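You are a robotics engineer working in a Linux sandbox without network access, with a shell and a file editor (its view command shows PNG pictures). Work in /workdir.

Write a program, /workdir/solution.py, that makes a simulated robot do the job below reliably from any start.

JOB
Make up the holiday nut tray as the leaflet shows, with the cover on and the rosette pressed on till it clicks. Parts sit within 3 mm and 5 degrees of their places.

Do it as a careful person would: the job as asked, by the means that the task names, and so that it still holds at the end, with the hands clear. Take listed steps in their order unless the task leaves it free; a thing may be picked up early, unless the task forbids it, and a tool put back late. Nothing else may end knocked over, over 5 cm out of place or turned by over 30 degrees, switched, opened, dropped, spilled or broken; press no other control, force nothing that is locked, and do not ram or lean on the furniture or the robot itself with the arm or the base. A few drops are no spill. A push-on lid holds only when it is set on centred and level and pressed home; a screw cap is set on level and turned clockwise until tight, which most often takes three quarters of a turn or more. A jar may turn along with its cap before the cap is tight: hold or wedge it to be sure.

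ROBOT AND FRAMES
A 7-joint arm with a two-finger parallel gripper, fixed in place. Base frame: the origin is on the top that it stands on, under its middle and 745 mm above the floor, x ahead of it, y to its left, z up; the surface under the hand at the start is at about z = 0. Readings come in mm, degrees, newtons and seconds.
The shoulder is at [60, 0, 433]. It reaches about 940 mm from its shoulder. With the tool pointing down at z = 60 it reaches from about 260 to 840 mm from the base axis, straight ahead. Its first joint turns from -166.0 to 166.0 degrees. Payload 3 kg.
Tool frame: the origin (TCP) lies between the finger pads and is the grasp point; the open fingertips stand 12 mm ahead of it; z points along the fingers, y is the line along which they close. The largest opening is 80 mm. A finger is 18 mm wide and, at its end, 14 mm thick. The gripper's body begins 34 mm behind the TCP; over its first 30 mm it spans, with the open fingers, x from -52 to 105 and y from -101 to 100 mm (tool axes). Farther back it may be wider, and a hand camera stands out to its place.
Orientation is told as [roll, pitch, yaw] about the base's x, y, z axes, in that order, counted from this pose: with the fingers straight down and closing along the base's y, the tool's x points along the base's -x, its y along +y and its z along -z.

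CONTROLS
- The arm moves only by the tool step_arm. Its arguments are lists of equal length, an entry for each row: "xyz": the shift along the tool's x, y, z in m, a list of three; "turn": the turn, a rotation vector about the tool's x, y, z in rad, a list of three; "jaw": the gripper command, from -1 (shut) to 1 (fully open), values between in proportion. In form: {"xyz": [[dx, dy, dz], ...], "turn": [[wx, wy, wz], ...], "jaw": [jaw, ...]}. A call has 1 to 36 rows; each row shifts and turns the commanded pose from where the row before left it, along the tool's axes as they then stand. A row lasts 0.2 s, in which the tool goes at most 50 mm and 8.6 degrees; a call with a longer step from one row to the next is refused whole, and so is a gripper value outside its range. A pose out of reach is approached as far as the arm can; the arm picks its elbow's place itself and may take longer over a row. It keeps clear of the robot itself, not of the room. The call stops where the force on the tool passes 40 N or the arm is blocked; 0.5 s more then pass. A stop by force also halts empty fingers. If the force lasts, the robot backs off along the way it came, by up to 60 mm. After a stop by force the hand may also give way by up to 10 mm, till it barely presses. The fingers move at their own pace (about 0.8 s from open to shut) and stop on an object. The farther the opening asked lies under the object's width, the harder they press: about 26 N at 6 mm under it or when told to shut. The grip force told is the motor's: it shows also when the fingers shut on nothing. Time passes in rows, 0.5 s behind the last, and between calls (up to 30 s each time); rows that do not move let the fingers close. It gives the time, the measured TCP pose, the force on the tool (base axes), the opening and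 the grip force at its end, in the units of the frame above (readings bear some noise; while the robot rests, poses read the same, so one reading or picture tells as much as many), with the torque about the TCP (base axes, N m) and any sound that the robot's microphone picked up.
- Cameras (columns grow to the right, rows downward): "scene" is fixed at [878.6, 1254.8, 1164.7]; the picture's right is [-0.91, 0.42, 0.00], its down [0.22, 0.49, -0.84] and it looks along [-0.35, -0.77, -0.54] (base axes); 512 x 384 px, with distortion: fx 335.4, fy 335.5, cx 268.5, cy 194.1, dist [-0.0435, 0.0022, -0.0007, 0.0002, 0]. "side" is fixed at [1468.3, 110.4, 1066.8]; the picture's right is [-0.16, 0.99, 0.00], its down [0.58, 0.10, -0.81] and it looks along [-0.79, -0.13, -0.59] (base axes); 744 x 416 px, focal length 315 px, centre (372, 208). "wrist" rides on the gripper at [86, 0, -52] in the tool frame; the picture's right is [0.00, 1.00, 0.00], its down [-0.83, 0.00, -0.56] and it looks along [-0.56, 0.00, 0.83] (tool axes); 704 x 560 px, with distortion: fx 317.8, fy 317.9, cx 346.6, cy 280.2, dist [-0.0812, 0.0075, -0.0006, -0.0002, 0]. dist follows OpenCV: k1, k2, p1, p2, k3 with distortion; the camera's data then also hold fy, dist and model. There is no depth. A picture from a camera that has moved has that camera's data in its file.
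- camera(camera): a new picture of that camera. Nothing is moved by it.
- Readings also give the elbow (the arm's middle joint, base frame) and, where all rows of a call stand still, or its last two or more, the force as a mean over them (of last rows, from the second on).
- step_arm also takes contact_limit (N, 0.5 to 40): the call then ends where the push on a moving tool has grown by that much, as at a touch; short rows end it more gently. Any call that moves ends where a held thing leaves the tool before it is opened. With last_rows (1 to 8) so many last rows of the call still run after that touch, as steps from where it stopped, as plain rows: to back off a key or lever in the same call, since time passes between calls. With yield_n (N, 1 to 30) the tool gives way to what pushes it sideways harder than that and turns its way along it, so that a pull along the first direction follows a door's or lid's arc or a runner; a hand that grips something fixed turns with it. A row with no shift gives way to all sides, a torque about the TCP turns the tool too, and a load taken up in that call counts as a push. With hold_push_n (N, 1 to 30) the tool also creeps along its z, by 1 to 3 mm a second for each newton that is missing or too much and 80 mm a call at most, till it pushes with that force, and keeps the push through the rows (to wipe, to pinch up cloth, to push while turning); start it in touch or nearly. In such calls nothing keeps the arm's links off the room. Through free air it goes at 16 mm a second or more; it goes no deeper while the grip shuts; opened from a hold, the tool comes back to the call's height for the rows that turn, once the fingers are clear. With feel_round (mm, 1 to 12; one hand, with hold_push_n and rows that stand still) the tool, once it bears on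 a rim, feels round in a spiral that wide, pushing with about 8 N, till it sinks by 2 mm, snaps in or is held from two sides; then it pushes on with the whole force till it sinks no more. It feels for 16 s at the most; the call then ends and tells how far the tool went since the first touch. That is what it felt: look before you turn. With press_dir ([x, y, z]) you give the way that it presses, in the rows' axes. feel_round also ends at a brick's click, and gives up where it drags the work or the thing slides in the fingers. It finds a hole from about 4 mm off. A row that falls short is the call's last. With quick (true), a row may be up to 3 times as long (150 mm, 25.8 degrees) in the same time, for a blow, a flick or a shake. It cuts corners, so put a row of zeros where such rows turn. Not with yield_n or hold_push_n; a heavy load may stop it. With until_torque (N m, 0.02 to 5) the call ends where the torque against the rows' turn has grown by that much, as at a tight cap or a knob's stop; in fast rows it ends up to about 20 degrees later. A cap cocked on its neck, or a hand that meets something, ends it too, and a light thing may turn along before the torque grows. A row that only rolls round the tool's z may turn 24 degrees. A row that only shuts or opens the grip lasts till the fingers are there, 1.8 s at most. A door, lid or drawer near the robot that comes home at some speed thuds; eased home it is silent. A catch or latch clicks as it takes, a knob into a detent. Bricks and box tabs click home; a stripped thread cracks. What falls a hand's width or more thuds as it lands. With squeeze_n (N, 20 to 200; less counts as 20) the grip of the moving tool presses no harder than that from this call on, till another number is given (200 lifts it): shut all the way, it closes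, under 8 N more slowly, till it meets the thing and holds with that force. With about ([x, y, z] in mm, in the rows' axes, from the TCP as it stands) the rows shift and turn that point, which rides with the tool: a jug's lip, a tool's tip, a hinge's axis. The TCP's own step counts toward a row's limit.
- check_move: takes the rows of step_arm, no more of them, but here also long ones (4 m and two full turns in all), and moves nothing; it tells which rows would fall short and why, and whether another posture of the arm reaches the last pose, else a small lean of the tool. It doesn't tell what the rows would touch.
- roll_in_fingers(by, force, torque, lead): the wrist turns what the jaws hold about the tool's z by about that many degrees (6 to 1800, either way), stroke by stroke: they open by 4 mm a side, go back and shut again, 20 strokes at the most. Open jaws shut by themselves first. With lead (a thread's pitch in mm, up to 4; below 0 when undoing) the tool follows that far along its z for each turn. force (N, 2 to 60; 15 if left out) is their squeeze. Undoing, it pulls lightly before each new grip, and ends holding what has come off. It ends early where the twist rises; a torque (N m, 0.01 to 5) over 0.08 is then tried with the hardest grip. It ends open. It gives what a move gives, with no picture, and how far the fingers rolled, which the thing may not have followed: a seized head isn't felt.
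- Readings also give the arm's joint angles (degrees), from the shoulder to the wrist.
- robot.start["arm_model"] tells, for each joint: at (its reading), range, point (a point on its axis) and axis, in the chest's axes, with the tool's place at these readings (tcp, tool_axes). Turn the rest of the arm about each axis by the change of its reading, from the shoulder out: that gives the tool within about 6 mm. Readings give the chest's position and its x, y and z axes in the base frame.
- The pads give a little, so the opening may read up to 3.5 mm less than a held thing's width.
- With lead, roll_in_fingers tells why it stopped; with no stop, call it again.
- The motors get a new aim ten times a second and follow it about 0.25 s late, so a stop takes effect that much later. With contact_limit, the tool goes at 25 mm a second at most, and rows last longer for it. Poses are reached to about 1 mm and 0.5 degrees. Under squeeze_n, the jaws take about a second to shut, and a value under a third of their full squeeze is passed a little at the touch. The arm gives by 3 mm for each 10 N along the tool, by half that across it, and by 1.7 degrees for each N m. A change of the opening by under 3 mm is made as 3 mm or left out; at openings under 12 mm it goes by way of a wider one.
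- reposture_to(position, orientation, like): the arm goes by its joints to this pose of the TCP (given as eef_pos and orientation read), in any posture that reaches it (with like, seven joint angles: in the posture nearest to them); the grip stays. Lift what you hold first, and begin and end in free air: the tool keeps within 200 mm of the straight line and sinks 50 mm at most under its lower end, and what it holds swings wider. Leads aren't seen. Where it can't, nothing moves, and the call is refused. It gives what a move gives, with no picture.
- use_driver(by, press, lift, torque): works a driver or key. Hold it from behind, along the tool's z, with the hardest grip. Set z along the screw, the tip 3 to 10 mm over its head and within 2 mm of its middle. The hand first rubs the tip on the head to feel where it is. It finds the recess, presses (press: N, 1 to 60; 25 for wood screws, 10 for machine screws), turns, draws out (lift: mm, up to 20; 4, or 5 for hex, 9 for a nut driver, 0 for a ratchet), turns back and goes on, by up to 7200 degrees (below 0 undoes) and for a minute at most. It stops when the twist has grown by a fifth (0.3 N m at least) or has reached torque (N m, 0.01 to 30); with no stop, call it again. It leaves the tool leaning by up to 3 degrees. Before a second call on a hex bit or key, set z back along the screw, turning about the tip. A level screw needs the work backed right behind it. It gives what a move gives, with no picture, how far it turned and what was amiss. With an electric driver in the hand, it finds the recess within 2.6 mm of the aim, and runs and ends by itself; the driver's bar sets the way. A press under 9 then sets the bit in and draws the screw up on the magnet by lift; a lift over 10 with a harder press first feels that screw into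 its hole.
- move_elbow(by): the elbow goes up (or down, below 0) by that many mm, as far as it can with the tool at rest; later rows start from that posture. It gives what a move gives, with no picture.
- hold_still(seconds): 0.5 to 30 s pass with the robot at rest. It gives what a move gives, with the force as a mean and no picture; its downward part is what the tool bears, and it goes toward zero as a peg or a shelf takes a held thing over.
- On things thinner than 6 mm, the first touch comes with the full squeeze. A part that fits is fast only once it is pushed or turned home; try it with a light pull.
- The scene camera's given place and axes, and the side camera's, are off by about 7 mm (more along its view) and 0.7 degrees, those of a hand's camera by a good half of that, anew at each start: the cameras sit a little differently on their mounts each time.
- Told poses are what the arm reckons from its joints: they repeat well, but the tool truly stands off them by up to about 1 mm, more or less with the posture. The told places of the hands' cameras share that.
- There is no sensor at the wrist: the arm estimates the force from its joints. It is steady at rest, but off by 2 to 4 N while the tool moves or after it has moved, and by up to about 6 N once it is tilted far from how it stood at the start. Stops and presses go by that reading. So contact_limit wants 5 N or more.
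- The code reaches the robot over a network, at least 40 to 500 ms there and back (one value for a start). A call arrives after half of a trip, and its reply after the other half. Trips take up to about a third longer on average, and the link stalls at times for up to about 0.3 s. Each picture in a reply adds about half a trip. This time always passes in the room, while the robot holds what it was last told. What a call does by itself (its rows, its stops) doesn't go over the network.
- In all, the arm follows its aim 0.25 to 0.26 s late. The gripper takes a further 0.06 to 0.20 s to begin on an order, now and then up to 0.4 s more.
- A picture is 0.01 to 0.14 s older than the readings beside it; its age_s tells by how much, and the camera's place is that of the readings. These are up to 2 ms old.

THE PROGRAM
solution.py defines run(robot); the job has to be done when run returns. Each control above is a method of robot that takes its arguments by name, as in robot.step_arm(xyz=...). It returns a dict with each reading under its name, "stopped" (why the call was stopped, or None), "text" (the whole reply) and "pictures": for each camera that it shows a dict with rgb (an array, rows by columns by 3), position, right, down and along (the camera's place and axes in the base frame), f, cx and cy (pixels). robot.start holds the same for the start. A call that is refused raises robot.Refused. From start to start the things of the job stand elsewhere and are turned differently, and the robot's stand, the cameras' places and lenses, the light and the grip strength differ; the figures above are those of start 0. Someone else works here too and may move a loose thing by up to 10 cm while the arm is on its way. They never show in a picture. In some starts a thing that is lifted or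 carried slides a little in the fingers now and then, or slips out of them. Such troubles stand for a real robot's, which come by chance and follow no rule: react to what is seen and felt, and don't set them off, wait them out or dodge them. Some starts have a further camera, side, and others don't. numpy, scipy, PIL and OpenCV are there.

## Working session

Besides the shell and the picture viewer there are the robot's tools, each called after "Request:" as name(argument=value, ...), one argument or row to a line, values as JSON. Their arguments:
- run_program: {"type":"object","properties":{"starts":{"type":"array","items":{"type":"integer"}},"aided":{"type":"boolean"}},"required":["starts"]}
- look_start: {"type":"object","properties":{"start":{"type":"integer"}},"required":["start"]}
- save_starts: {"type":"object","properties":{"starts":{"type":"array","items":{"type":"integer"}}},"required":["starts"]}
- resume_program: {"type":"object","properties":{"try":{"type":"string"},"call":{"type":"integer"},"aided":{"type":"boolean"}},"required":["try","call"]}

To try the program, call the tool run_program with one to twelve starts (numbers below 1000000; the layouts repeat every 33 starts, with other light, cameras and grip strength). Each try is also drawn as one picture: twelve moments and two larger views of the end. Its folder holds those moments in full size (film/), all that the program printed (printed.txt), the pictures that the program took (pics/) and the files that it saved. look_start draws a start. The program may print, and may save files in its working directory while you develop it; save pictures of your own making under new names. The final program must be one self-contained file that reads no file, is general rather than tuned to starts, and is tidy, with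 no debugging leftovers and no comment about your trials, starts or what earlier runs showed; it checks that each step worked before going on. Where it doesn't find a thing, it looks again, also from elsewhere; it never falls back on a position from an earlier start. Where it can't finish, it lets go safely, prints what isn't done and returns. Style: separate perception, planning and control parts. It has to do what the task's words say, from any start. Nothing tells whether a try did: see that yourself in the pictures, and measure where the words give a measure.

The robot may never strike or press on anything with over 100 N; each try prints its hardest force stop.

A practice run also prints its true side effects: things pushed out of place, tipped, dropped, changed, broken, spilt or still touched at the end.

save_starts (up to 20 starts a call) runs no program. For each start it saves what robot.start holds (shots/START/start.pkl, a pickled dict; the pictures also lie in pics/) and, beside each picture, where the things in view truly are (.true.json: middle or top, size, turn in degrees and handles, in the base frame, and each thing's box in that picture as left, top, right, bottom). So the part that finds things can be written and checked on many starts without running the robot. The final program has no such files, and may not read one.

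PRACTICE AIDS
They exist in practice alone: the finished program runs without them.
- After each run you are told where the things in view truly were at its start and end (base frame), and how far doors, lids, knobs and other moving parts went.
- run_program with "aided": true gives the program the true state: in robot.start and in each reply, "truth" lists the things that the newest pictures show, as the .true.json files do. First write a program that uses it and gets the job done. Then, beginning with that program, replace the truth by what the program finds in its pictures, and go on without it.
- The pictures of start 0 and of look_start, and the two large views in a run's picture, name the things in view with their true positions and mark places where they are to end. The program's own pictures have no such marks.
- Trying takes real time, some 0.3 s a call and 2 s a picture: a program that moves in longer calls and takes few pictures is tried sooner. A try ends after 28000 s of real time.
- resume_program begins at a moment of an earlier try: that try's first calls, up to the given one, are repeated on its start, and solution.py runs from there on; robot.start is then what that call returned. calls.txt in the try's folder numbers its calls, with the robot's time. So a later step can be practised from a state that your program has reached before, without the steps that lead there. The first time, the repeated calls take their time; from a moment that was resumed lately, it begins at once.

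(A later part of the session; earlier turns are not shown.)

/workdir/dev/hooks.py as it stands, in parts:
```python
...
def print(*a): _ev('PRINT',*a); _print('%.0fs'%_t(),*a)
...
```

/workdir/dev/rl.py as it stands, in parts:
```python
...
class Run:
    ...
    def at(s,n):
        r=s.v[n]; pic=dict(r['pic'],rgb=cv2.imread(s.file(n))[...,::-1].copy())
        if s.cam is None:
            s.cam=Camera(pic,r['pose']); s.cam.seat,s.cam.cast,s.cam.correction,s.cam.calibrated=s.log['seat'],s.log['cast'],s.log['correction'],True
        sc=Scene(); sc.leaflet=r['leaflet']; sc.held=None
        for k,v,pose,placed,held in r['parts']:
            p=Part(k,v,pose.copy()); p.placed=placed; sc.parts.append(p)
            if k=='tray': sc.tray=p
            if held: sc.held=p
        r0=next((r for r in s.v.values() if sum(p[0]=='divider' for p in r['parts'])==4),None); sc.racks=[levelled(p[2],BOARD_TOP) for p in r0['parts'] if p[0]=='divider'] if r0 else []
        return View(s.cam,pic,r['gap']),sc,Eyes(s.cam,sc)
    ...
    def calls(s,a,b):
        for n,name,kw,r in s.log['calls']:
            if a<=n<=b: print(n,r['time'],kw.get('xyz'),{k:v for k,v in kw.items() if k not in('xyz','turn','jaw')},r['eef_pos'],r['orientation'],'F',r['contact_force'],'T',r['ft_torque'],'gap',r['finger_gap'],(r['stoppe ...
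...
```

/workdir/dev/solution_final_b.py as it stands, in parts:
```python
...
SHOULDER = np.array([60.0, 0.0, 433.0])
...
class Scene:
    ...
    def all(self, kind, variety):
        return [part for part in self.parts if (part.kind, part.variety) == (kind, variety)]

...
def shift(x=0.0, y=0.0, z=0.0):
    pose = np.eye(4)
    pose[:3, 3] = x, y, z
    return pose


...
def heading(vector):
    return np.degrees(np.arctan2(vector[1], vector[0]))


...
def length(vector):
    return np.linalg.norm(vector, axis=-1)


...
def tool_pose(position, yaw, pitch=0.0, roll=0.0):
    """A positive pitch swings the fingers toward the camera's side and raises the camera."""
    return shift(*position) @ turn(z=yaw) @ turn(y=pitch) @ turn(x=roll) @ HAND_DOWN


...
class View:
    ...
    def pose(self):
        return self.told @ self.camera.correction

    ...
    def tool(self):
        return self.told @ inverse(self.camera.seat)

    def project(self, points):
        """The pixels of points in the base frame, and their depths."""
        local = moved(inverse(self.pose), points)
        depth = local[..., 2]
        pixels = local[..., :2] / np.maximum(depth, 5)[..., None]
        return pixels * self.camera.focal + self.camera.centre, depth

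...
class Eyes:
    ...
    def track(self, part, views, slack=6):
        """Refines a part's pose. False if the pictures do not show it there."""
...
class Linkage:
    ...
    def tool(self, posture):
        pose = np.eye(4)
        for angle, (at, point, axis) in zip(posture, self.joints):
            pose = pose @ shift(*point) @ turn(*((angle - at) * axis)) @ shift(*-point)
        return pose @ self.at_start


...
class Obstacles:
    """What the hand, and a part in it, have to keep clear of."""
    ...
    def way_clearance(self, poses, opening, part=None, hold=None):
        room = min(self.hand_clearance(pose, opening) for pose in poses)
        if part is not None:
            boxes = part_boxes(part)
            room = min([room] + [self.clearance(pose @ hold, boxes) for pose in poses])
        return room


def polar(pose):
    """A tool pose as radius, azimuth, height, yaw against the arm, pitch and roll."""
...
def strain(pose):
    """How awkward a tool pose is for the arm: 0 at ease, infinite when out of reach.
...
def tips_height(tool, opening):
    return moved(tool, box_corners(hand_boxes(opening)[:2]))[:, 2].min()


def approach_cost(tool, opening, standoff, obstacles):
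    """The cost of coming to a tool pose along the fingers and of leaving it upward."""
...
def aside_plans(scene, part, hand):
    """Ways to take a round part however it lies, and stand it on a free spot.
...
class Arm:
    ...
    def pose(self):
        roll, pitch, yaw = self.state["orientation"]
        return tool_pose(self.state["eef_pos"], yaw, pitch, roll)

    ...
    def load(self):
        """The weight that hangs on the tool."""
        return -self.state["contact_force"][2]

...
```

```bash
cd /workdir && cat src/10_vision.py
```

```text
# =============================================================================
# Perception: pictures, colours and fitting a shape's edges to them
# =============================================================================

MARGIN = 48                         # pixels added round a picture when its lens is straightened


def ramp(values, low, high):
    return np.clip((values - low) / (high - low), 0, 1).astype(np.float32)


def told_pose(picture):
    """The camera's pose as the robot reckons it."""
    axes = np.transpose([picture["right"], picture["down"], picture["along"]])
    pose = shift(*picture["position"])
    pose[:3, :3] = Rotation.from_matrix(axes).as_matrix()
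    return pose


def colour_cast(rgb):
    """The camera's tint, from the bright and nearly grey pixels of a picture."""
    pixels = np.log(cv2.resize(rgb, None, fx=0.2, fy=0.2, interpolation=cv2.INTER_AREA) + 6.0)
    pixels = pixels.reshape(-1, 3)
    tint = pixels - pixels[:, [1]]
    usable = (pixels[:, 1] > np.log(70)) & (pixels.max(axis=1) < np.log(245))
    cast = np.array([0.02, 0.0, -0.04])
    for width in (0.14, 0.10, 0.07, 0.05):
        grey = usable & (length(tint - cast) < width)
        if grey.any():
            cast = np.median(tint[grey], axis=0)
    return cast


class Camera:
    """The wrist camera's lens, tint and seat on the hand."""

    def __init__(self, picture, tool):
        self.seat = inverse(tool) @ told_pose(picture)
        self.correction = np.eye(4)             # its true pose in the frame of its told pose
        self.calibrated = False
        self.cast = colour_cast(picture["rgb"])
        height, width = picture["rgb"].shape[:2]
        self.focal = float(picture["f"])
        self.centre = np.array([picture["cx"], picture["cy"]]) + MARGIN
        lens = np.array([[picture["f"], 0, picture["cx"]],
                         [0, picture.get("fy", picture["f"]), picture["cy"]], [0, 0, 1]])
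        straight = np.array([[self.focal, 0, self.centre[0]],
                             [0, self.focal, self.centre[1]], [0, 0, 1]])
        self.size = (width + 2 * MARGIN, height + 2 * MARGIN)
        self.source = cv2.initUndistortRectifyMap(lens, np.array(picture.get("dist", [0.0] * 5)),
                                                  None, straight, self.size, cv2.CV_32FC1)
        x, y = self.source
        self.covered = (x > 1) & (x < width - 2) & (y > 1) & (y < height - 2)

    @property
    def mount(self):
        """Its true pose in the tool frame."""
        return self.seat @ self.correction


class View:
    """One picture of the wrist camera, freed of the lens's distortion."""

    def __init__(self, camera, picture, opening):
        self.camera, self.told, self.opening = camera, told_pose(picture), opening
        self.rgb = cv2.remap(np.ascontiguousarray(picture["rgb"]), *camera.source,
                             cv2.INTER_CUBIC, borderMode=cv2.BORDER_REPLICATE)
        self.smooth = cv2.GaussianBlur(self.rgb.astype(np.float32), (0, 0), 0.7)
        self.colours = {}               # maps that have been made, in bytes to save memory

    @property
    def pose(self):
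        return self.told @ self.camera.correction

    @property
    def tool(self):
        return self.told @ inverse(self.camera.seat)

    def project(self, points):
        """The pixels of points in the base frame, and their depths."""
        local = moved(inverse(self.pose), points)
        depth = local[..., 2]
        pixels = local[..., :2] / np.maximum(depth, 5)[..., None]
        return pixels * self.camera.focal + self.camera.centre, depth

    def paint(self, mask, points, value, grow):
        """Fills the outline of these points, grown by some pixels, in a mask."""
        pixels, depth = self.project(points)
        if np.any(depth > 5):
            hull = cv2.convexHull(np.round(pixels).astype(np.int32))
            cv2.fillConvexPoly(mask, hull, value)
            cv2.polylines(mask, [hull], True, value, 2 * grow + 1)

    def clear(self, covers=BASE_BLOCKS):
        """The pixels that neither the hand nor these sets of points hide."""
        mask = self.camera.covered.astype(np.uint8)
        boxes = hand_boxes(self.opening)[:8]
        for box in boxes:
            self.paint(mask, moved(self.tool, box_corners([box])), 0,
                       3 if self.camera.calibrated else 26)
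        for points in covers:
            self.paint(mask, points[self.project(points)[1] > 5], 0, 2)
        return mask

    def colour(self, name, pixels):
        """How much these pixels look like the named colour, from 0 to 1."""
        if name not in self.colours:
            logs = np.log(self.smooth + 6) - self.camera.cast.astype(np.float32)
            red, green, blue = cv2.split(logs)
            likeness = 255 * COLOURS[name](red - green, blue - green, (red + green + blue) / 3)
            self.colours[name] = likeness if name == "glass" else np.round(likeness).astype(np.uint8)
        return sample(self.colours[name], pixels) / np.float32(255)


def darker(light, size):
    """By how much each pixel is darker than the light surfaces near it."""
    small = cv2.resize(light, None, fx=0.25, fy=0.25, interpolation=cv2.INTER_AREA)
    window = np.ones((size // 4, size // 4), np.uint8)
    small = cv2.blur(cv2.morphologyEx(small, cv2.MORPH_CLOSE, window), window.shape)
    return cv2.resize(small, light.shape[::-1]) - light


# Each takes log(red / green), log(blue / green) and the log of the brightness.
COLOURS = {
    "red": lambda r, b, light: ramp(r - np.abs(b) * np.where(b < 0, 1.1, 0.8), 0.16, 0.48),
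    "blue": lambda r, b, light: ramp(b - r, 0.14, 0.42) * ramp(b, 0.06, 0.2) * ramp(r, 0.14, 0.02),
    "green": lambda r, b, light: ramp(-r, 0.04, 0.24) * ramp(b, 0.1, -0.04) * ramp(b - r, -0.2, 0),
    "purple": lambda r, b, light: ramp(b, 0.1, 0.34) * ramp(r, 0.04, 0.18) * ramp(b - r, -0.25, -0.05),
    "gold": lambda r, b, light: ramp(-b, 0.3, 0.56) * ramp(r + b, 0.0, -0.2),
    "brown": lambda r, b, light: (ramp(r - b, 0.06, 0.26) * ramp(r + 0.8 * b, -0.06, 0.04)
                                  * ramp(r, 0.62, 0.45) * ramp(darker(light, 100), 0.1, 0.45)),
    "white": lambda r, b, light: ramp(darker(light, 120), 0.75, 0.25) * ramp(np.hypot(r, b), 0.24, 0.13),
    "cream": lambda r, b, light: ramp(r - b, 0.015, 0.05) * ramp(r - b, 0.22, 0.14) * ramp(light, 4, 4.4),
    "glass": lambda r, b, light: cv2.GaussianBlur(6 * (b - r), (0, 0), 1.0),
}


def sample(image, pixels):
    pixels = pixels.astype(np.float32)
    return cv2.remap(image, pixels[..., 0], pixels[..., 1], cv2.INTER_LINEAR)


class Edges:
    """Points along a shape's edges. One shows where just one of its two faces is in sight.

    The roughness tells how far the real outline strays from them.
    """

    def __init__(self, groups, roughness=0.0):
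        self.roughness = roughness
        self.point, self.along, self.outward, self.face, self.other_face = (
            np.concatenate(column) for column in zip(*groups))


def edge(start, end, face, other_face, spacing, outward=None):
    count = max(1, round(length(end - start) / spacing))
    points = start + ((np.arange(count) + 0.5) / count)[:, None] * (end - start)
    outward = face + other_face if outward is None else outward
    return (points, *(np.tile(vector, (count, 1))
                      for vector in (unit(end - start), outward, face, other_face)))


def swept(loops, spacing, hollow=False):
    """The edges of a solid given by anticlockwise loops of corners, from its foot up.

    The loops of a hollow solid go on over its top and down its inside.
    """
    loops = np.array(loops, float)
    above, ahead = np.roll(loops, -1, axis=0), np.roll(loops, -1, axis=1)
    faces = unit(np.cross(ahead - loops, above - loops))
    below = np.roll(faces, 1, axis=0)
    if not hollow:
        faces[-1], below[0] = UP, -UP
    groups = []
    for level, corner in np.ndindex(loops.shape[:2]):
        here = level, corner
        groups.append(edge(loops[here], ahead[here], faces[here], below[here], spacing))
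        if not hollow and level < len(loops) - 1:
            groups.append(edge(loops[here], above[here], faces[here],
                               faces[level, corner - 1], spacing))
    return groups


def lathed(profile, spacing, count=40):
    return swept([ring(radius, z, count) for radius, z in profile], spacing)


def mouth(radius, middle, count=40):
    """The edge of a round opening in a top face."""
    loop = ring(radius, 0, count)
    return [edge(loop[i - 1] + middle, loop[i] + middle, UP, 0 * UP, 100, -loop[i]) for i in range(count)]


def line_loop(loop, spacing):
    """A line that shows from all sides."""
    loop = np.array(loop, float)
    groups = []
    for start, end in zip(np.roll(loop, 1, axis=0), loop):
        outward = np.cross(unit(end - start), UP)
        groups.append(edge(start, end, UP, -UP, spacing, outward + UP / 7))
    return groups


class Matches:
    """Where a picture shows the edges of a posed shape, across each edge in pixels."""

    def __init__(self, view, clear, edges, pose, colour, reach):
        sight = moved(inverse(pose), view.pose[:3, 3]) - edges.point
        shows = ((sight * edges.face).sum(axis=1) > 0) != ((sight * edges.other_face).sum(axis=1) > 0)
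        points = moved(pose, edges.point[shows])
        pixels, depth = view.project(points)
        along = view.project(points + edges.along[shows] @ pose[:3, :3].T)[0] - pixels
        outward = view.project(points + unit(edges.outward[shows]) @ pose[:3, :3].T)[0] - pixels
        normal = unit(along[:, ::-1] * [1, -1])
        normal *= np.sign((normal * outward).sum(axis=1))[:, None]
        seen = (depth > 20) & (length(along) * depth > 0.25 * view.camera.focal)
        if seen.any():
            probes = pixels[:, None] + np.array([-3, 3])[:, None] * normal[:, None]
            seen &= sample(clear, probes).min(axis=1) > 0
        self.share = seen.sum() / max(1, shows.sum())
        self.points, self.pixels, self.normal = points[seen], pixels[seen], normal[seen]
        self.offset = self.strength = np.zeros(seen.sum())
        self.gradient = np.zeros((seen.sum(), 3))
        self.blur = 1.0
        if seen.any():
            self.gradient = np.stack([((view.project(self.points + 0.1 * axis)[0] - self.pixels)
                                       * self.normal).sum(axis=1) / 0.1 for axis in np.eye(3)], 1)
            scale = view.camera.focal / depth[seen].mean()
            self.blur += edges.roughness * scale
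            self.search(view, clear, colour, max(1.5 + self.blur, reach * scale), scale)

    def search(self, view, clear, colour, reach, scale):
        """Finds where the colour ends, then the steepest change of the picture next to that.

        With no colour any change counts; "rim" stands for a thin gold line behind glass.
        """
        steps = np.arange(-np.ceil(reach) - 4, np.ceil(reach) + 4.1, 0.5)
        lines = self.pixels[:, None] + steps[:, None] * self.normal[:, None]
        rgb = sample(view.smooth, lines)
        sharp = length(ndimage.gaussian_filter1d(rgb, 1.5, axis=1, order=1))
        if colour is None:
            mark = 18 * sharp / (length(rgb) + 30)
        elif colour == "rim":
            width = max(2.5, 1.8 * scale)
            tint = view.colour("glass", lines)
            sharp = ndimage.gaussian_filter1d(tint, width, axis=1, order=2, truncate=6) * width ** 2
            mark = 2.5 * (sharp - width * np.abs(ndimage.gaussian_filter1d(tint, width, axis=1, order=1)))
        else:
            mark = -7 * ndimage.gaussian_filter1d(view.colour(colour, lines), 2, axis=1, order=1)
        mark[:, :8] = mark[:, -8:] = 0
        mark *= ndimage.minimum_filter1d(sample(clear, lines), 7, axis=1)
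        best = (np.tanh(1.5 * mark) * np.exp(-0.5 * (steps / reach) ** 2)).argmax(axis=1)
        rows = np.arange(len(best))
        self.strength = ramp(mark[rows, best], 0.08, 0.3)
        best = np.clip(best, 4, len(steps) - 5)
        best += sharp[rows[:, None], best[:, None] + np.arange(-3, 4)].argmax(axis=1) - 3
        before, peak, after = (sharp[rows, best + i] for i in (-1, 0, 1))
        bend = np.minimum(before - 2 * peak + after, -1e-6)
        self.offset = steps[best] + 0.5 * np.clip(0.5 * (before - after) / bend, -1, 1)

    def slopes(self, frame):
        """How the edges move in the picture for each mm and degree that they move in a frame."""
        gradient = self.gradient @ frame[:3, :3]
        return np.hstack([gradient, np.radians(np.cross(moved(inverse(frame), self.points), gradient))])

    def hits(self):
        """For each edge point, how clearly the picture has an edge right there."""
        slack = 0.2 + self.blur + 0.35 * length(self.gradient)
        return self.strength * (np.abs(self.offset) < slack)


def motion(step):
    return shift(*step[:3]) @ turn(*step[3:])


def motion_of(pose):
    return np.r_[pose[:3, 3], turn_vector(pose)]


def robust_step(slopes, offsets, strength, prior, spread):
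    """The step that explains most of the offsets, and how closely it is known."""
    step = np.zeros(len(spread))
    scale = max(0.7, np.sqrt(np.average(offsets ** 2, weights=strength + 1e-6)))
    for shrink in (1.5, 1, 0.7, 0.5, 0.35, 0.35):
        misses = (offsets - slopes @ step) / max(0.7, scale * shrink)
        weights = 0.5 * strength / (1 + misses ** 2) ** 2
        normal = slopes.T @ (slopes * weights[:, None]) + np.diag(1 / spread ** 2)
        step = np.linalg.solve(normal, slopes.T @ (weights * offsets) + prior / spread ** 2)
    return step, np.sqrt(np.diag(np.linalg.inv(normal)))


class Fit:
    """A shape's pose fitted to pictures, with how much of it they show and bear out.

    The shape is a list of (edges, colour inside them). The spread tells by how many mm
    and degrees, along and about its own axes, the pose may be off the given one.
    """

    def __init__(self, shape, pose, sights, spread, reaches=(6, 3, 1.5, 0.5), pivot=0.0):
        anchor = pose @ shift(z=pivot)
        self.pose, self.doubt = pose, np.array(spread, float)
        for reach in reaches:
            frame = self.pose @ shift(z=pivot)
            found = self.match(shape, sights, reach)
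            if not any(len(m.points) for m in found):
                break
            step, self.doubt = robust_step(
                np.vstack([m.slopes(frame) / m.blur for m in found]),
                np.concatenate([m.offset / m.blur for m in found]),
                np.concatenate([m.strength for m in found]), motion_of(inverse(frame) @ anchor),
                np.array(spread, float))
            self.pose = frame @ motion(step) @ shift(z=-pivot)
        self.found = self.match(shape, sights, 0.5)
        hits = [np.concatenate([m.hits() for m in self.found[i::len(shape)]] + [[]])
                for i in range(len(shape))]
        self.scores = [h.sum() / (len(h) + 2) for h in hits]
        self.quality = np.mean([score for score, h in zip(self.scores, hits) if len(h) > 3] or 0)
        self.shown = sum(m.share for m in self.found) / len(shape)

    def match(self, shape, sights, reach):
        return [Matches(view, clear, edges, self.pose, colour, reach)
                for view, clear in sights for edges, colour in shape]
```

```bash
cd /workdir/dev && cat > t1.py <<'E'
from rl import *
tiles=[]
def crops(name,ns):
    R=Run(name)
    for n in R.v:
        if ns(n):
            view,sc,eyes=R.at(n)
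            T=[t for t in R.v[n]['truth'] or [] if t['name'].endswith('rosette')]
            if not T: continue
            c=np.array(T[0]['centre'],float); px,d=view.project(c)
            if d<20 or not(40<px[0]<760 and 40<px[1]<610): continue
            r=int(34*view.camera.focal/d)
            im=cv2.getRectSubPix(view.rgb,(2*r,2*r),(float(px[0]),float(px[1])))
            im=cv2.resize(im,(150,150),interpolation=cv2.INTER_CUBIC)
            cv2.putText(im,'%d t%d d%d'%(n,T[0]['tilt'],d),(2,12),0,0.42,(0,0,255),1)
            tiles.append(im)
crops('042_start215',lambda n:430<n<570)
crops('042_start224',lambda n:n>415)
while len(tiles)%8: tiles.append(tiles[0]*0)
im=np.vstack([np.hstack(tiles[i:i+8]) for i in range(0,len(tiles),8)])
cv2.imwrite('/tmp/a.png',im[...,::-1]); print(im.shape)
E
python3 t1.py
```

```text
(450, 1200, 3)
```

View /tmp/a.png

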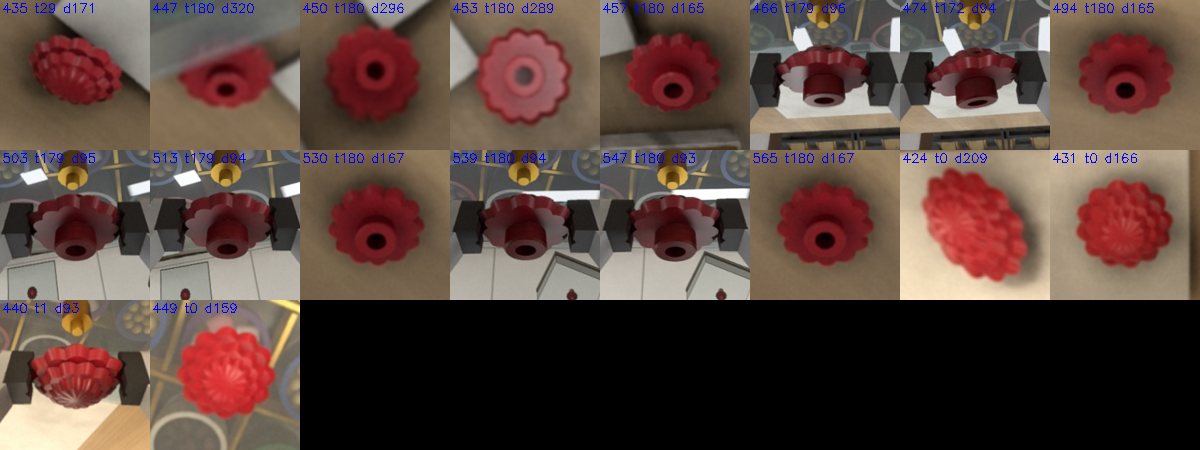

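```bash
cd /workdir/dev && cat > t2.py <<'E'
from rl import *
import json
R=Run('042_start215')
for n in list(R.v)[:3]+list(R.v)[-60::12]:
    T=[t for t in R.v[n]['truth'] or [] if t['name'].endswith('rosette')]
    print(n,T and {k:T[0][k] for k in('centre','tilt','yaw')})
for d in sorted(glob.glob('/workdir/shots/*'),key=lambda d:int(d.split('/')[-1])):
    seen={}
    for f in glob.glob(d+'/**/*.true.json',recursive=True):
        j=json.load(open(f)); j=j if isinstance(j,list) else j.get('things',j)
        for t in j:
            if t['name'].endswith('rosette'): seen=t
    if seen: print(d.split('/')[-1],seen['centre'],seen.get('tilt'),'r=%.0f'%length(np.array(seen['centre'][:2])-SHOULDER[:2]))
    else: print(d.split('/')[-1],None)
E
python3 t2.py
```

```text
4 {'centre': [246.0, 8.0, 14.0], 'tilt': 29, 'yaw': -14.0}
7 {'centre': [246.0, 8.0, 14.0], 'tilt': 29, 'yaw': -14.0}
10 {'centre': [246.0, 8.0, 14.0], 'tilt': 29, 'yaw': -14.0}
126 {'centre': [246.0, 8.0, 14.0], 'tilt': 29, 'yaw': -14.0}
224 {'centre': [246.0, 8.0, 14.0], 'tilt': 29, 'yaw': -14.0}
312 {'centre': [246.0, 8.0, 14.0], 'tilt': 29, 'yaw': -14.0}
404 {'centre': [246.0, 8.0, 14.0], 'tilt': 29, 'yaw': -14.0}
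474 {'centre': [439.0, 51.0, 108.0], 'tilt': 172, 'yaw': -46.0}
0 [280.0, 57.0, 19.0] 0 r=227
1 [221.0, -132.0, 19.0] 0 r=208
2 [185.0, -243.0, 19.0] 0 r=273
3 [303.0, 6.0, 19.0] 0 r=243
4 [258.0, 14.0, 11.0] 0 r=198
5 [259.0, -24.0, 19.0] 0 r=200
6 [268.0, -29.0, 19.0] 0 r=210
7 [210.0, -231.0, 19.0] 0 r=275
8 [255.0, -6.0, 19.0] 0 r=195
9 [254.0, 64.0, 19.0] 0 r=204
10 [269.0, -18.0, 19.0] 0 r=210
11 [268.0, -29.0, 19.0] 0 r=210
12 [268.0, -29.0, 19.0] 0 r=210
13 [268.0, -29.0, 19.0] 0 r=210
14 [36.0, -231.0, 19.0] 0 r=232
15 [268.0, -29.0, 19.0] 0 r=210
16 [274.0, -4.0, 19.0] 0 r=214
17 [246.0, 8.0, 14.0] 29 r=186
18 [260.0, -11.0, 19.0] 0 r=200
19 None
20 [268.0, -29.0, 19.0] 0 r=210
21 [268.0, -29.0, 19.0] 0 r=210
22 [268.0, -29.0, 19.0] 0 r=210
23 [268.0, -29.0, 19.0] 0 r=210
24 [233.0, 64.0, 14.0] 35 r=184
25 [210.0, -131.0, 19.0] 0 r=199
26 [257.0, -42.0, 19.0] 0 r=201
27 [268.0, -29.0, 19.0] 0 r=210
28 [256.0, -6.0, 19.0] 0 r=196
29 [268.0, -29.0, 19.0] 0 r=210
30 [270.0, 57.0, 19.0] 0 r=218
31 [157.0, -193.0, 19.0] 0 r=216
32 [212.0, -144.0, 19.0] 0 r=209
```

```bash
cd /workdir && ls runs/042_start215/film; ls runs/042_start215/pics | head
```

```text
00_0s.png
01_35s.png
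02_92s.png
03_134s.png
04_198s.png
05_276s.png
06_352s.png
07_484s.png
08_675s.png
09_835s.png
10_987s.png
11_1151s.png
000_scene.json
000_scene.png
000_side.json
000_side.png
000_wrist.json
000_wrist.png
004_wrist.json
004_wrist.png
008_wrist.json
008_wrist.png
```

```bash
cd /workdir/dev && cat > t3.py <<'E'
from rl import *
R=Run('042_start215')
view,sc,eyes=R.at(435)
ro=sc.all('rosette','')[0]
eyes.track(ro,[view])
print(np.round(ro.pose,2)); print('tray',np.round(sc.tray.pose[:3,3]),heading(sc.tray.pose[:3,0]))
plans=aside_plans(sc,ro,view.tool)
ob=Obstacles(sc,[ro])
for p in sorted(plans,key=lambda p:p.cost)[:30]:
    poses=[p.tool,p.tool@shift(z=-85),shift(z=55)@p.tool]
    print('%.0f'%p.cost,np.round(polar(p.tool)),p.opening,'strain',np.round([strain(q) for q in poses]),'slant %.2f'%abs(p.tool[:3,1]@ro.pose[:3,2]),'room %.1f'%ob.way_clearance(poses,p.opening))
print(len(plans))
R.calls(432,444)
im=cv2.imread('/workdir/runs/042_start215/film/08_675s.png'); print(im.shape)
E
python3 t3.py; grep -n "check" ../runs/042_start215/events.txt | tail -5 | cut -c1-300
```

```text
[[  0.93   0.07  -0.36 250.08]
 [  0.05   0.95   0.32   4.57]
 [  0.36  -0.31   0.88   2.31]
 [  0.     0.     0.     1.  ]]
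tray [439.  51.  -0.] -55.672870430788336
0
434 711.3 22 {} [236.3, 8.9, 106.5] [-0.1, 8.0, 175.7] F [0.7, -0.4, -0.7] T [0.34, -0.16, -0.01] gap 65.3  
437 714.8 3 {} [239.1, 8.5, 72.2] [-0.1, 8.0, 175.7] F [-0.3, -1.0, -0.3] T [0.33, -0.2, 0.07] gap 65.3  
438 720.5 26 {'contact_limit': 7} [246.2, 8.2, 21.9] [-0.1, 8.0, 176.2] F [0.5, -2.2, 0.7] T [0.51, -0.24, 0.02] gap 65.3  
439 722.2 1 {'squeeze_n': 28} [246.2, 8.2, 21.8] [-0.1, 8.0, 176.2] F [0.4, -2.3, 0.7] T [0.52, -0.25, 0.02] gap 38.6  
440 723.2 2 {} [245.8, 8.1, 29.2] [-0.1, 8.0, 176.2] F [-1.2, -1.5, 0.5] T [0.23, -0.3, -0.28] gap 38.6  
441 725.2 7 {} [245.9, 8.3, 92.5] [-0.1, 8.0, 176.1] F [-1.4, -0.2, -1.0] T [0.04, -0.26, -0.26] gap 38.6  
443 727.7 27 {} [313.5, 44.8, 113.9] [0.4, 4.0, 147.5] F [-0.7, -1.2, 0.6] T [0.28, -0.3, -0.07] gap 0.0 stopped in row 5: the held thing left the tool; the commande thud
444 728.9 3 {} [314.0, 45.1, 129.5] [0.4, 4.0, 147.5] F [-0.4, -1.4, -1.6] T [0.27, -0.2, -0.12] gap 0.0  
(400, 640, 3)
```

View /workdir/runs/042_start215/film/08_675s.png

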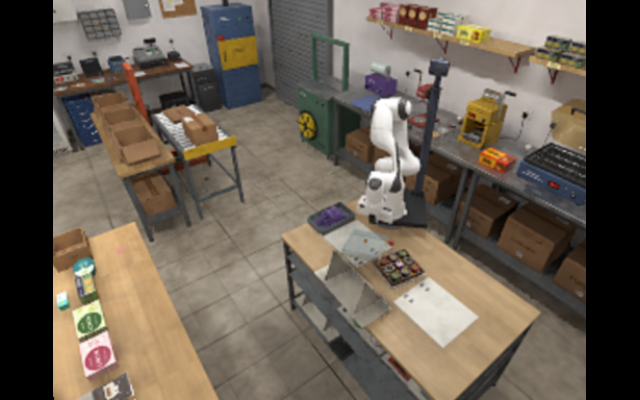

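```bash
cd /workdir/dev && sed -i "s/sc=Scene(); sc.leaflet=r\['leaflet'\]; sc.held=None/sc=Scene(); sc.leaflet=r['leaflet']; sc.held=None; sc.free_spots=list(r.get('spots') or [])/" rl.py && python3 t3.py | head -42; grep -n "check" ../runs/042_start215/events.txt | tail -5 | cut -c1-300; grep -h "check" ../runs/04[02]_*/events.txt | cut -c1-330 | head -20
```

```text
[[  0.93   0.07  -0.36 250.08]
 [  0.05   0.95   0.32   4.57]
 [  0.36  -0.31   0.88   2.31]
 [  0.     0.     0.     1.  ]]
tray [439.  51.  -0.] -55.672870430788336
177 [186.   2.  21. 174.   8.   0.] 66 strain [36. 55. 47.] slant 0.29 room 4.9
189 [186.   2.  21. 174.   8.   0.] 54 strain [36. 55. 47.] slant 0.29 room 4.9
2
434 711.3 22 {} [236.3, 8.9, 106.5] [-0.1, 8.0, 175.7] F [0.7, -0.4, -0.7] T [0.34, -0.16, -0.01] gap 65.3  
437 714.8 3 {} [239.1, 8.5, 72.2] [-0.1, 8.0, 175.7] F [-0.3, -1.0, -0.3] T [0.33, -0.2, 0.07] gap 65.3  
438 720.5 26 {'contact_limit': 7} [246.2, 8.2, 21.9] [-0.1, 8.0, 176.2] F [0.5, -2.2, 0.7] T [0.51, -0.24, 0.02] gap 65.3  
439 722.2 1 {'squeeze_n': 28} [246.2, 8.2, 21.8] [-0.1, 8.0, 176.2] F [0.4, -2.3, 0.7] T [0.52, -0.25, 0.02] gap 38.6  
440 723.2 2 {} [245.8, 8.1, 29.2] [-0.1, 8.0, 176.2] F [-1.2, -1.5, 0.5] T [0.23, -0.3, -0.28] gap 38.6  
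441 725.2 7 {} [245.9, 8.3, 92.5] [-0.1, 8.0, 176.1] F [-1.4, -0.2, -1.0] T [0.04, -0.26, -0.26] gap 38.6  
443 727.7 27 {} [313.5, 44.8, 113.9] [0.4, 4.0, 147.5] F [-0.7, -1.2, 0.6] T [0.28, -0.3, -0.07] gap 0.0 stopped in row 5: the held thing left the tool; the commande thud
444 728.9 3 {} [314.0, 45.1, 129.5] [0.4, 4.0, 147.5] F [-0.4, -1.4, -1.6] T [0.27, -0.2, -0.12] gap 0.0  
(400, 640, 3)
 637.2 #381 check would fall short: row 12 (row 12: joint 4, 7 at its end (1 is at the shoulder); short by 29.0 mm and 11.0 degr
 637.2 #382 check would fall short: row 12 (row 12: joint 4, 7 at its end (1 is at the shoulder); short by 11.0 mm and 4.0 degre
 637.2 #383 check would fall short: row 11, 12, 13, 14 (row 11: joint 4, 7 at its end (1 is at the shoulder); short by 3.0 mm an
 637.2 #384 check would fall short: row 11, 12, 13, 14, 15 (row 11: joint 4, 7 at its end (1 is at the shoulder); short by 26.0 
 637.2 #385 check would fall short: row 11, 12, 13, 14, 15 (row 11: joint 4, 7 at its end (1 is at the shoulder); short by 11.0 
 638.8 #379 check 15 would fall short: row 3, 4 (row 3: joint 4 at its end (1 is at the shoulder); short by 10.0 mm and 8.0 degrees; another posture of the arm reaches the last pose)
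```

```bash
cd /workdir/dev && cat > t3.py <<'E'
from rl import *
R=Run('042_start215')
view,sc,eyes=R.at(435)
ro=sc.all('rosette','')[0]
eyes.track(ro,[view])
for withcover in (1,0):
  ob=Obstacles(sc,[ro]+([] if withcover else [p for p in sc.parts if p.kind in('cover','cup')]))
  out=[]
  for yaw,pitch,roll,floor in itertools.product(range(0,360,6),range(-24,57,8),(-20,-14,-7,0,7,14,20),(2,9.5)):
    tool=tool_pose(ro.middle,yaw,pitch,roll); slant=abs(tool[:3,1]@ro.pose[:3,2])
    if slant>0.3: continue
    tool=shift(z=max(0,floor-tips_height(tool,54)))@tool
    c=approach_cost(tool,54,85,ob)
    if c<np.inf: out.append((c+100*slant,c,slant,floor,np.round(polar(tool))))
  print(withcover,len(out))
  for o in sorted(out,key=lambda o:o[0])[:14]: print('%.0f %.0f %.2f %.1f'%o[:4],o[4])
E
python3 t3.py; grep -l "tilt3[0-9]\|tilt2[0-9]" ../runs/*/events.txt | xargs grep -h -A3 "ASIDE tilt[23].*rosette" | grep -v " fit " | cut -c1-170 | head -40
```

```text
1 219
12 0 0.12 9.5 [186.   2.  35. -44.  40.  20.]
14 7 0.07 9.5 [186.   2.  36.  -2.  24. -20.]
15 4 0.12 9.5 [186.   2.  33. -44.  32.  14.]
17 0 0.17 9.5 [186.   2.  35. -38.  40.  20.]
18 2 0.16 9.5 [186.   2.  33. -38.  32.  14.]
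19 15 0.04 9.5 [186.   2.  32. -50.  40.  14.]
21 1 0.20 9.5 [186.   2.  36.  34.  32. -20.]
21 0 0.21 9.5 [186.   2.  33. -32.  32.  14.]
22 0 0.22 9.5 [186.   2.  35. -32.  40.  20.]
23 20 0.03 9.5 [186.   2.  33. -50.  48.  20.]
24 4 0.20 9.5 [186.   2.  36.  28.  32. -20.]
24 3 0.21 9.5 [186.   2.  36. -38.  32.  20.]
25 15 0.10 9.5 [186.   2.  36.   4.  24. -20.]
25 19 0.07 9.5 [186.   2.  33. -50.  32.  14.]
0 697
1 0 0.01 9.5 [186.   2.  31. -50.  48.  14.]
1 0 0.01 9.5 [186.   2.  28. -50.  40.   7.]
2 1 0.01 2.0 [186.   2.  21. -50.  32.   7.]
3 3 0.00 9.5 [186.   2.  36. -14.  24. -20.]
4 3 0.01 9.5 [186.   2.  29. -50.  32.   7.]
4 0 0.04 9.5 [186.   2.  36.  -8.  24. -20.]
4 0 0.04 9.5 [186.   2.  28. -44.  40.   7.]
5 0 0.05 9.5 [186.   2.  31. -44.  48.  14.]
6 0 0.06 9.5 [186.   2.  28. -56.  40.   7.]
6 0 0.06 2.0 [186.   2.  21. -44.  32.   7.]
6 2 0.04 9.5 [186.   2.  32. -50.  40.  14.]
6 6 0.00 9.5 [186.   2.  24. -44.  24.  -0.]
7 1 0.06 9.5 [186.   2.  29. -44.  32.   7.]
7 0 0.07 9.5 [186.   2.  33. -14.  24. -14.]
 554.7 #373 ASIDE tilt35->21 rosette cost69 [185.0, 21.0, 17.0, -53.0, 32.0, -0.0] -> [732.0, 27.0, 26.0, 123.0, 48.0, 0.0] 66
 558.9 #377 ASIDE tilt32->17 rosette cost63 [185.0, 20.0, 16.0, -52.0, 32.0, -0.0] -> [732.0, 27.0, 26.0, 123.0, 48.0, 0.0] 66
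 561.9 #379 stop stopped in row 12: the force on the tool passed its limit at 58 N (the readings are from a heard None [237.7, 61.9, 23.0] F [-1.1, -1.8, 1.0] gap 66.3
 566.6 #380 PRINT Step 15: the fingers met something on the way to the rosette.
 568.7 #382 ASIDE tilt32->19 rosette cost70 [185.0, 20.0, 16.0, -44.0, 32.0, -0.0] -> [732.0, 27.0, 26.0, 123.0, 48.0, 0.0] 66
 571.6 #386 ASIDE tilt31->18 rosette cost69 [185.0, 20.0, 16.0, -44.0, 32.0, -0.0] -> [732.0, 27.0, 26.0, 123.0, 48.0, 0.0] 66
 575.4 #388 stop stopped in row 13: the force on the tool passed its limit at 86 N (the readings are from a heard None [237.9, 63.4, 23.1] F [0.8, -0.4, -1.0] gap 66.2
 580.1 #389 PRINT Step 15: the fingers met something on the way to the rosette.
 582.2 #391 ASIDE tilt31->20 rosette cost77 [185.0, 20.0, 16.0, -36.0, 32.0, 0.0] -> [732.0, 27.0, 26.0, 123.0, 48.0, 0.0] 66
 586.3 #395 ASIDE tilt31->19 rosette cost77 [185.0, 20.0, 15.0, -36.0, 32.0, 0.0] -> [732.0, 27.0, 26.0, 123.0, 48.0, 0.0] 66
 590.2 #397 stop stopped in row 12: contact heard None [238.2, 62.7, 23.2] F [-1.2, -1.1, 1.9] gap 66.2
 595.0 #398 PRINT Step 15: the fingers met something on the way to the rosette.
 597.0 #400 check would fall short: row 8, 9, 10, 11, 12, 13, 14, 15 (row 8: the arm would meet the robot's body; short by 1.0 m
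--
 597.0 #404 ASIDE tilt31->24 rosette cost95 [185.0, 20.0, 15.0, -36.0, 40.0, 0.0] -> [732.0, 27.0, 26.0, 123.0, 48.0, 0.0] 66
 600.9 #408 ASIDE tilt33->26 rosette cost94 [186.0, 21.0, 17.0, 123.0, -16.0, 0.0] -> [762.0, 21.0, 26.0, -21.0, -24.0, 0.0] 66
 610.7 #412 check would fall short: row 16, 17, 18, 19 (row 16: joint 6, 7 at its end (1 is at the shoulder); short by 28.0 mm a
 610.7 #413 ASIDE tilt30->23 rosette cost87 [185.0, 20.0, 17.0, 132.0, -8.0, 0.0] -> [732.0, 27.0, 26.0, -27.0, -16.0, 0.0] 66
 614.9 #415 stop stopped in row 13: contact heard None [234.0, 64.4, 21.5] F [0.6, -1.4, -0.6] gap 66.3
 619.9 #416 PRINT Step 15: the fingers met something on the way to the rosette.
 621.8 #418 ASIDE tilt30->22 rosette cost84 [185.0, 20.0, 18.0, 124.0, -16.0, 0.0] -> [762.0, 21.0, 26.0, -21.0, -24.0, 0.0] 66
 624.9 #422 ASIDE tilt30->22 rosette cost84 [185.0, 20.0, 18.0, 124.0, -16.0, 0.0] -> [762.0, 21.0, 26.0, -21.0, -24.0, 0.0] 66
 627.9 #424 stop stopped in row 13: contact heard None [234.2, 64.4, 22.2] F [0.3, 0.8, 0.2] gap 66.2
 633.1 #425 PRINT Step 15: the fingers met something on the way to the rosette.
 635.0 #427 ASIDE tilt30->17 rosette cost89 [185.0, 20.0, 16.0, 132.0, 0.0, 0.0] -> [732.0, 27.0, 26.0, -27.0, -16.0, 0.0] 66
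 638.9 #431 check would fall short: row 1, 2, 3, 4, 5, 6, 7, 8, 9, 10, 11, 12, 16, 17, 18, 19, 20, 21, 22, 23, 24, 25, 26, 27, 2
 638.9 #432 ASIDE tilt31->24 rosette cost93 [185.0, 21.0, 17.0, 131.0, -16.0, 0.0] -> [762.0, 21.0, 26.0, -21.0, -24.0, 0.0] 66
 642.7 #434 stop stopped in row 13: contact heard None [234.2, 64.4, 22.3] F [-0.2, -0.7, -0.8] gap 66.2
 647.7 #435 PRINT Step 15: the fingers met something on the way to the rosette.
 649.6 #437 check would fall short: row 2, 3, 4, 5, 6, 7, 8, 9, 10, 11, 12, 13, 14, 15, 16, 17, 18, 19, 20, 21, 22, 23, 24, 25, 
 649.6 #438 ASIDE tilt31->19 rosette cost94 [185.0, 21.0, 15.0, 131.0, 0.0, 0.0] -> [732.0, 27.0, 26.0, -27.0, -16.0, 0.0] 66
 653.4 #442 ASIDE tilt31->19 rosette cost95 [185.0, 21.0, 15.0, 131.0, 0.0, 0.0] -> [732.0, 27.0, 26.0, -27.0, -16.0, 0.0] 66
 657.1 #444 stop stopped in row 13: contact heard None [233.2, 64.8, 20.4] F [-1.9, 0.5, 1.1] gap 66.3
 662.1 #445 PRINT Step 15: the fingers met something on the way to the rosette.
 663.9 #447 ASIDE tilt31->17 rosette cost104 [185.0, 21.0, 16.0, 123.0, -8.0, 0.0] -> [762.0, 21.0, 26.0, -21.0, -24.0, 0.0] 66
 667.4 #451 ASIDE tilt33->18 rosette cost100 [185.0, 21.0, 17.0, 123.0, -8.0, 0.0] -> [762.0, 21.0, 26.0, -21.0, -24.0, 0.0] 66
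 671.0 #453 stop stopped in row 13: the force on the tool passed its limit at 41 N (the readings are from a heard None [232.9, 64.3, 21.5] F [-0.9, -1.9, -0.4] gap 66.2
 676.0 #454 PRINT Step 15: the fingers met something on the way to the rosette.
 678.5 #456 check would fall short: row 1, 2, 3, 4, 5, 6, 7, 8, 9, 10, 11, 12, 13, 14, 15, 16, 17 (row 1: the arm would meet the
 678.5 #457 ASIDE tilt33->21 rosette cost122 [185.0, 21.0, 16.0, 139.0, 0.0, 0.0] -> [732.0, 27.0, 26.0, -27.0, -16.0, 0.0] 66
```

```bash
cd /workdir && for d in runs/*; do n=${d##*start}; l=$((n%33)); if [ $l = 17 -o $l = 24 -o $l = 19 ] && [ -f $d/events.txt ]; then if grep -q "rosette" $d/events.txt; then echo "== $d ($l) $(tail -1 $d/events.txt | cut -c1-60)"; grep "rosette" $d/events.txt | grep "ASIDE\|PRINT\| plan " | tail -5 | cut -c1-150; fi; fi; done | tail -70
```

```text
== runs/012_start24 (24)  563.8 #381 PRINT Not done: rosette.
 559.7 #377 PRINT Step 15: no way was found to take the rosette.
 560.6 #378 PRINT Step 15: no way was found to take the rosette.
 561.6 #379 PRINT Step 15: no way was found to take the rosette.
 562.6 #380 PRINT Stopping: the rosette could not be put in its place.
 563.8 #381 PRINT Not done: rosette.
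== runs/014_start24 (24)  692.9 #499 check would fall short: row 2, 3, 4, 5, 6, 7, 8,
 667.4 #451 ASIDE tilt33->18 rosette cost100 [185.0, 21.0, 17.0, 123.0, -8.0, 0.0] -> [762.0, 21.0, 26.0, -21.0, -24.0, 0.0] 66
 676.0 #454 PRINT Step 15: the fingers met something on the way to the rosette.
 678.5 #457 ASIDE tilt33->21 rosette cost122 [185.0, 21.0, 16.0, 139.0, 0.0, 0.0] -> [732.0, 27.0, 26.0, -27.0, -16.0, 0.0] 66
 682.4 #463 ASIDE tilt31->20 rosette cost121 [184.0, 21.0, 15.0, 139.0, 0.0, 0.0] -> [732.0, 27.0, 26.0, -27.0, -16.0, 0.0] 66
 691.0 #466 PRINT Step 15: the fingers met something on the way to the rosette.
== runs/015_start24 (24)  621.5 #409 PRINT The tray is made up.
 554.7 #373 ASIDE tilt35->21 rosette cost117 [185.0, 21.0, 24.0, -53.0, 32.0, -0.0] -> [591.0, 23.0, 32.0, 67.0, 48.0, 0.0] 66
 559.3 #377 ASIDE tilt31->17 rosette cost104 [185.0, 20.0, 23.0, -52.0, 32.0, -0.0] -> [591.0, 23.0, 31.0, 67.0, 48.0, 0.0] 66
 590.6 #390 plan rosette cost9 [593.0, 23.0, 20.0, 162.0, 0.0, 0.0] -> [417.0, 12.0, 88.0, 25.0, -0.0, 0.0] 66
 595.9 #394 plan rosette cost5 [595.0, 23.0, 22.0, 162.0, -0.0, -0.0] -> [417.0, 12.0, 88.0, 25.0, -0.0, 0.0] 66
== runs/019_start50 (17)  668.2 #396 JUDGE OK worst 2.4 white cup 2.4, purple cup 2.2
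 593.4 #359 ASIDE tilt28->15 rosette cost141 [187.0, 3.0, 21.0, 165.0, 0.0, 0.0] -> [568.0, 16.0, 27.0, 134.0, -16.0, 0.0] 66
 601.8 #363 ASIDE tilt27->14 rosette cost126 [187.0, 2.0, 22.0, 166.0, 0.0, 0.0] -> [568.0, 16.0, 26.0, 134.0, -16.0, 0.0] 66
 635.1 #376 plan rosette cost5 [567.0, 16.0, 24.0, 148.0, 0.0, 0.0] -> [382.0, 8.0, 87.0, 47.0, -0.0, 0.0] 66
 638.6 #380 plan rosette cost5 [566.0, 16.0, 22.0, 159.0, -0.0, -0.0] -> [382.0, 8.0, 87.0, 47.0, -0.0, 0.0] 66
== runs/019_start52 (19)  952.5 #1750 JUDGE OK worst 2.6 green cup 2.4, blue cup 2.6
 885.3 #1714 ASIDE tilt30->6 rosette cost72 [243.0, -104.0, 24.0, 72.0, 24.0, 0.0] -> [498.0, 17.0, 30.0, -17.0, 48.0, 0.0] 66
 890.4 #1718 ASIDE tilt29->5 rosette cost57 [243.0, -104.0, 24.0, 72.0, 24.0, 0.0] -> [498.0, 17.0, 27.0, -17.0, 48.0, 0.0] 66
 923.2 #1731 plan rosette cost8 [495.0, 17.0, 24.0, -25.0, 0.0, 0.0] -> [286.0, -42.0, 88.0, -22.0, 0.0, 1.0] 66
 926.9 #1735 plan rosette cost7 [494.0, 17.0, 22.0, -25.0, -0.0, 0.0] -> [286.0, -42.0, 88.0, -22.0, 0.0, 1.0] 66
== runs/024_start85 (19)  676.2 #407 JUDGE OK worst 1.7 
 605.8 #368 ASIDE tilt29->6 rosette cost71 [243.0, -104.0, 24.0, 72.0, 24.0, 0.0] -> [497.0, 17.0, 30.0, -17.0, 48.0, 0.0] 66
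 611.0 #372 ASIDE tilt29->5 rosette cost58 [243.0, -104.0, 24.0, 72.0, 24.0, 0.0] -> [497.0, 17.0, 28.0, -17.0, 48.0, 0.0] 66
 644.3 #385 plan rosette cost8 [494.0, 17.0, 23.0, -26.0, 0.0, 0.0] -> [286.0, -42.0, 88.0, -22.0, 0.0, 1.0] 66
 647.8 #389 plan rosette cost7 [493.0, 17.0, 22.0, -26.0, -0.0, 0.0] -> [286.0, -42.0, 88.0, -22.0, 0.0, 1.0] 66
== runs/038_start118 (19)  843.5 #481 JUDGE OK worst 1.5 
 771.8 #441 ASIDE tilt29->6 rosette cost71 [242.0, -104.0, 24.0, 72.0, 24.0, 0.0] -> [497.0, 17.0, 29.0, -17.0, 48.0, 0.0] 66
 777.1 #445 ASIDE tilt29->5 rosette cost58 [242.0, -104.0, 24.0, 72.0, 24.0, 0.0] -> [497.0, 17.0, 27.0, -17.0, 48.0, 0.0] 66
 810.7 #459 plan rosette cost8 [495.0, 17.0, 25.0, -26.0, 0.0, 0.0] -> [283.0, -42.0, 87.0, -22.0, 0.0, 0.0] 66
 814.6 #463 plan rosette cost8 [495.0, 17.0, 22.0, -26.0, -0.0, 0.0] -> [283.0, -42.0, 87.0, -22.0, 0.0, 0.0] 66
== runs/042_start215 (17) 1150.7 #622 JUDGE BAD worst 423.7 red cup 4.2, rosette 423.7
1092.1 #597 plan rosette cost0 [625.0, 48.0, 20.0, -48.0, 0.0, 0.0] -> [383.0, 7.0, 88.0, -53.0, 0.0, 0.0] 66
1094.4 #601 plan rosette cost0 [623.0, 49.0, 19.0, -49.0, 3.0, -0.0] -> [383.0, 7.0, 88.0, -53.0, 0.0, 0.0] 66
1133.7 #614 PRINT Setback: the rosette caught on the way into its place.
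1134.6 #615 PRINT Stopping: the rosette could not be put in its place.
1150.7 #622 PRINT Not done: rosette.
```

```bash
cd /workdir/dev && cat > t3.py <<'E'
from rl import *
for name in ('042_start215','015_start24','038_start118'):
  R=Run(name); last=None
  for n,v in R.v.items():
    k=sum(p[3] for p in v['parts'])
    if k in(5,7,13,14) and k!=last:
      last=k
      view,sc,eyes=R.at(n)
      if not sc.free_spots:
        f=[w for w in R.v.values() if len(w['parts'])>10][0]['parts']; sc.free_spots=[a[2][:3,3] for a,p in zip(f,sc.parts) if p.kind=='cup' and p.placed]
      ro=sc.all('rosette','')[0]
      plans=sorted(aside_plans(sc,ro,view.tool),key=lambda p:p.cost)
      print(name,k,len(plans),[(round(p.cost),np.round(polar(p.tool))[2:5].tolist(),round(abs(p.tool[:3,1]@ro.pose[:3,2]),2)) for p in plans[:3]])
E
python3 t3.py
```

```text
042_start215 5 74 [(85, [20.0, 142.0, 0.0], np.float64(0.02)), (95, [21.0, 142.0, -8.0], np.float64(0.02)), (96, [22.0, -50.0, 16.0], np.float64(0.08))]
042_start215 7 72 [(87, [22.0, -50.0, 16.0], np.float64(0.08)), (88, [22.0, -42.0, 16.0], np.float64(0.01)), (88, [20.0, 142.0, 0.0], np.float64(0.02))]
042_start215 13 60 [(82, [20.0, 142.0, 0.0], np.float64(0.02)), (94, [20.0, 142.0, 0.0], np.float64(0.02)), (103, [20.0, 134.0, 0.0], np.float64(0.04))]
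042_start215 14 4 [(168, [21.0, 174.0, 8.0], np.float64(0.27)), (174, [21.0, 166.0, 8.0], np.float64(0.22)), (180, [21.0, 174.0, 8.0], np.float64(0.27))]
015_start24 14 32 [(117, [24.0, -69.0, 24.0], np.float64(0.06)), (118, [24.0, -53.0, 32.0], np.float64(0.21)), (126, [24.0, -61.0, 24.0], np.float64(0.13))]
038_start118 5 16 [(79, [23.0, 64.0, 16.0], np.float64(0.12)), (83, [22.0, 64.0, 8.0], np.float64(0.12)), (91, [23.0, 64.0, 16.0], np.float64(0.12))]
038_start118 7 16 [(76, [23.0, 64.0, 16.0], np.float64(0.12)), (84, [22.0, 64.0, 8.0], np.float64(0.12)), (88, [23.0, 64.0, 16.0], np.float64(0.12))]
038_start118 13 16 [(79, [23.0, 64.0, 16.0], np.float64(0.12)), (84, [22.0, 64.0, 8.0], np.float64(0.12)), (91, [23.0, 64.0, 16.0], np.float64(0.12))]
038_start118 14 76 [(68, [24.0, 72.0, 24.0], np.float64(0.05)), (76, [23.0, 64.0, 16.0], np.float64(0.12)), (76, [23.0, 72.0, 16.0], np.float64(0.05))]
```

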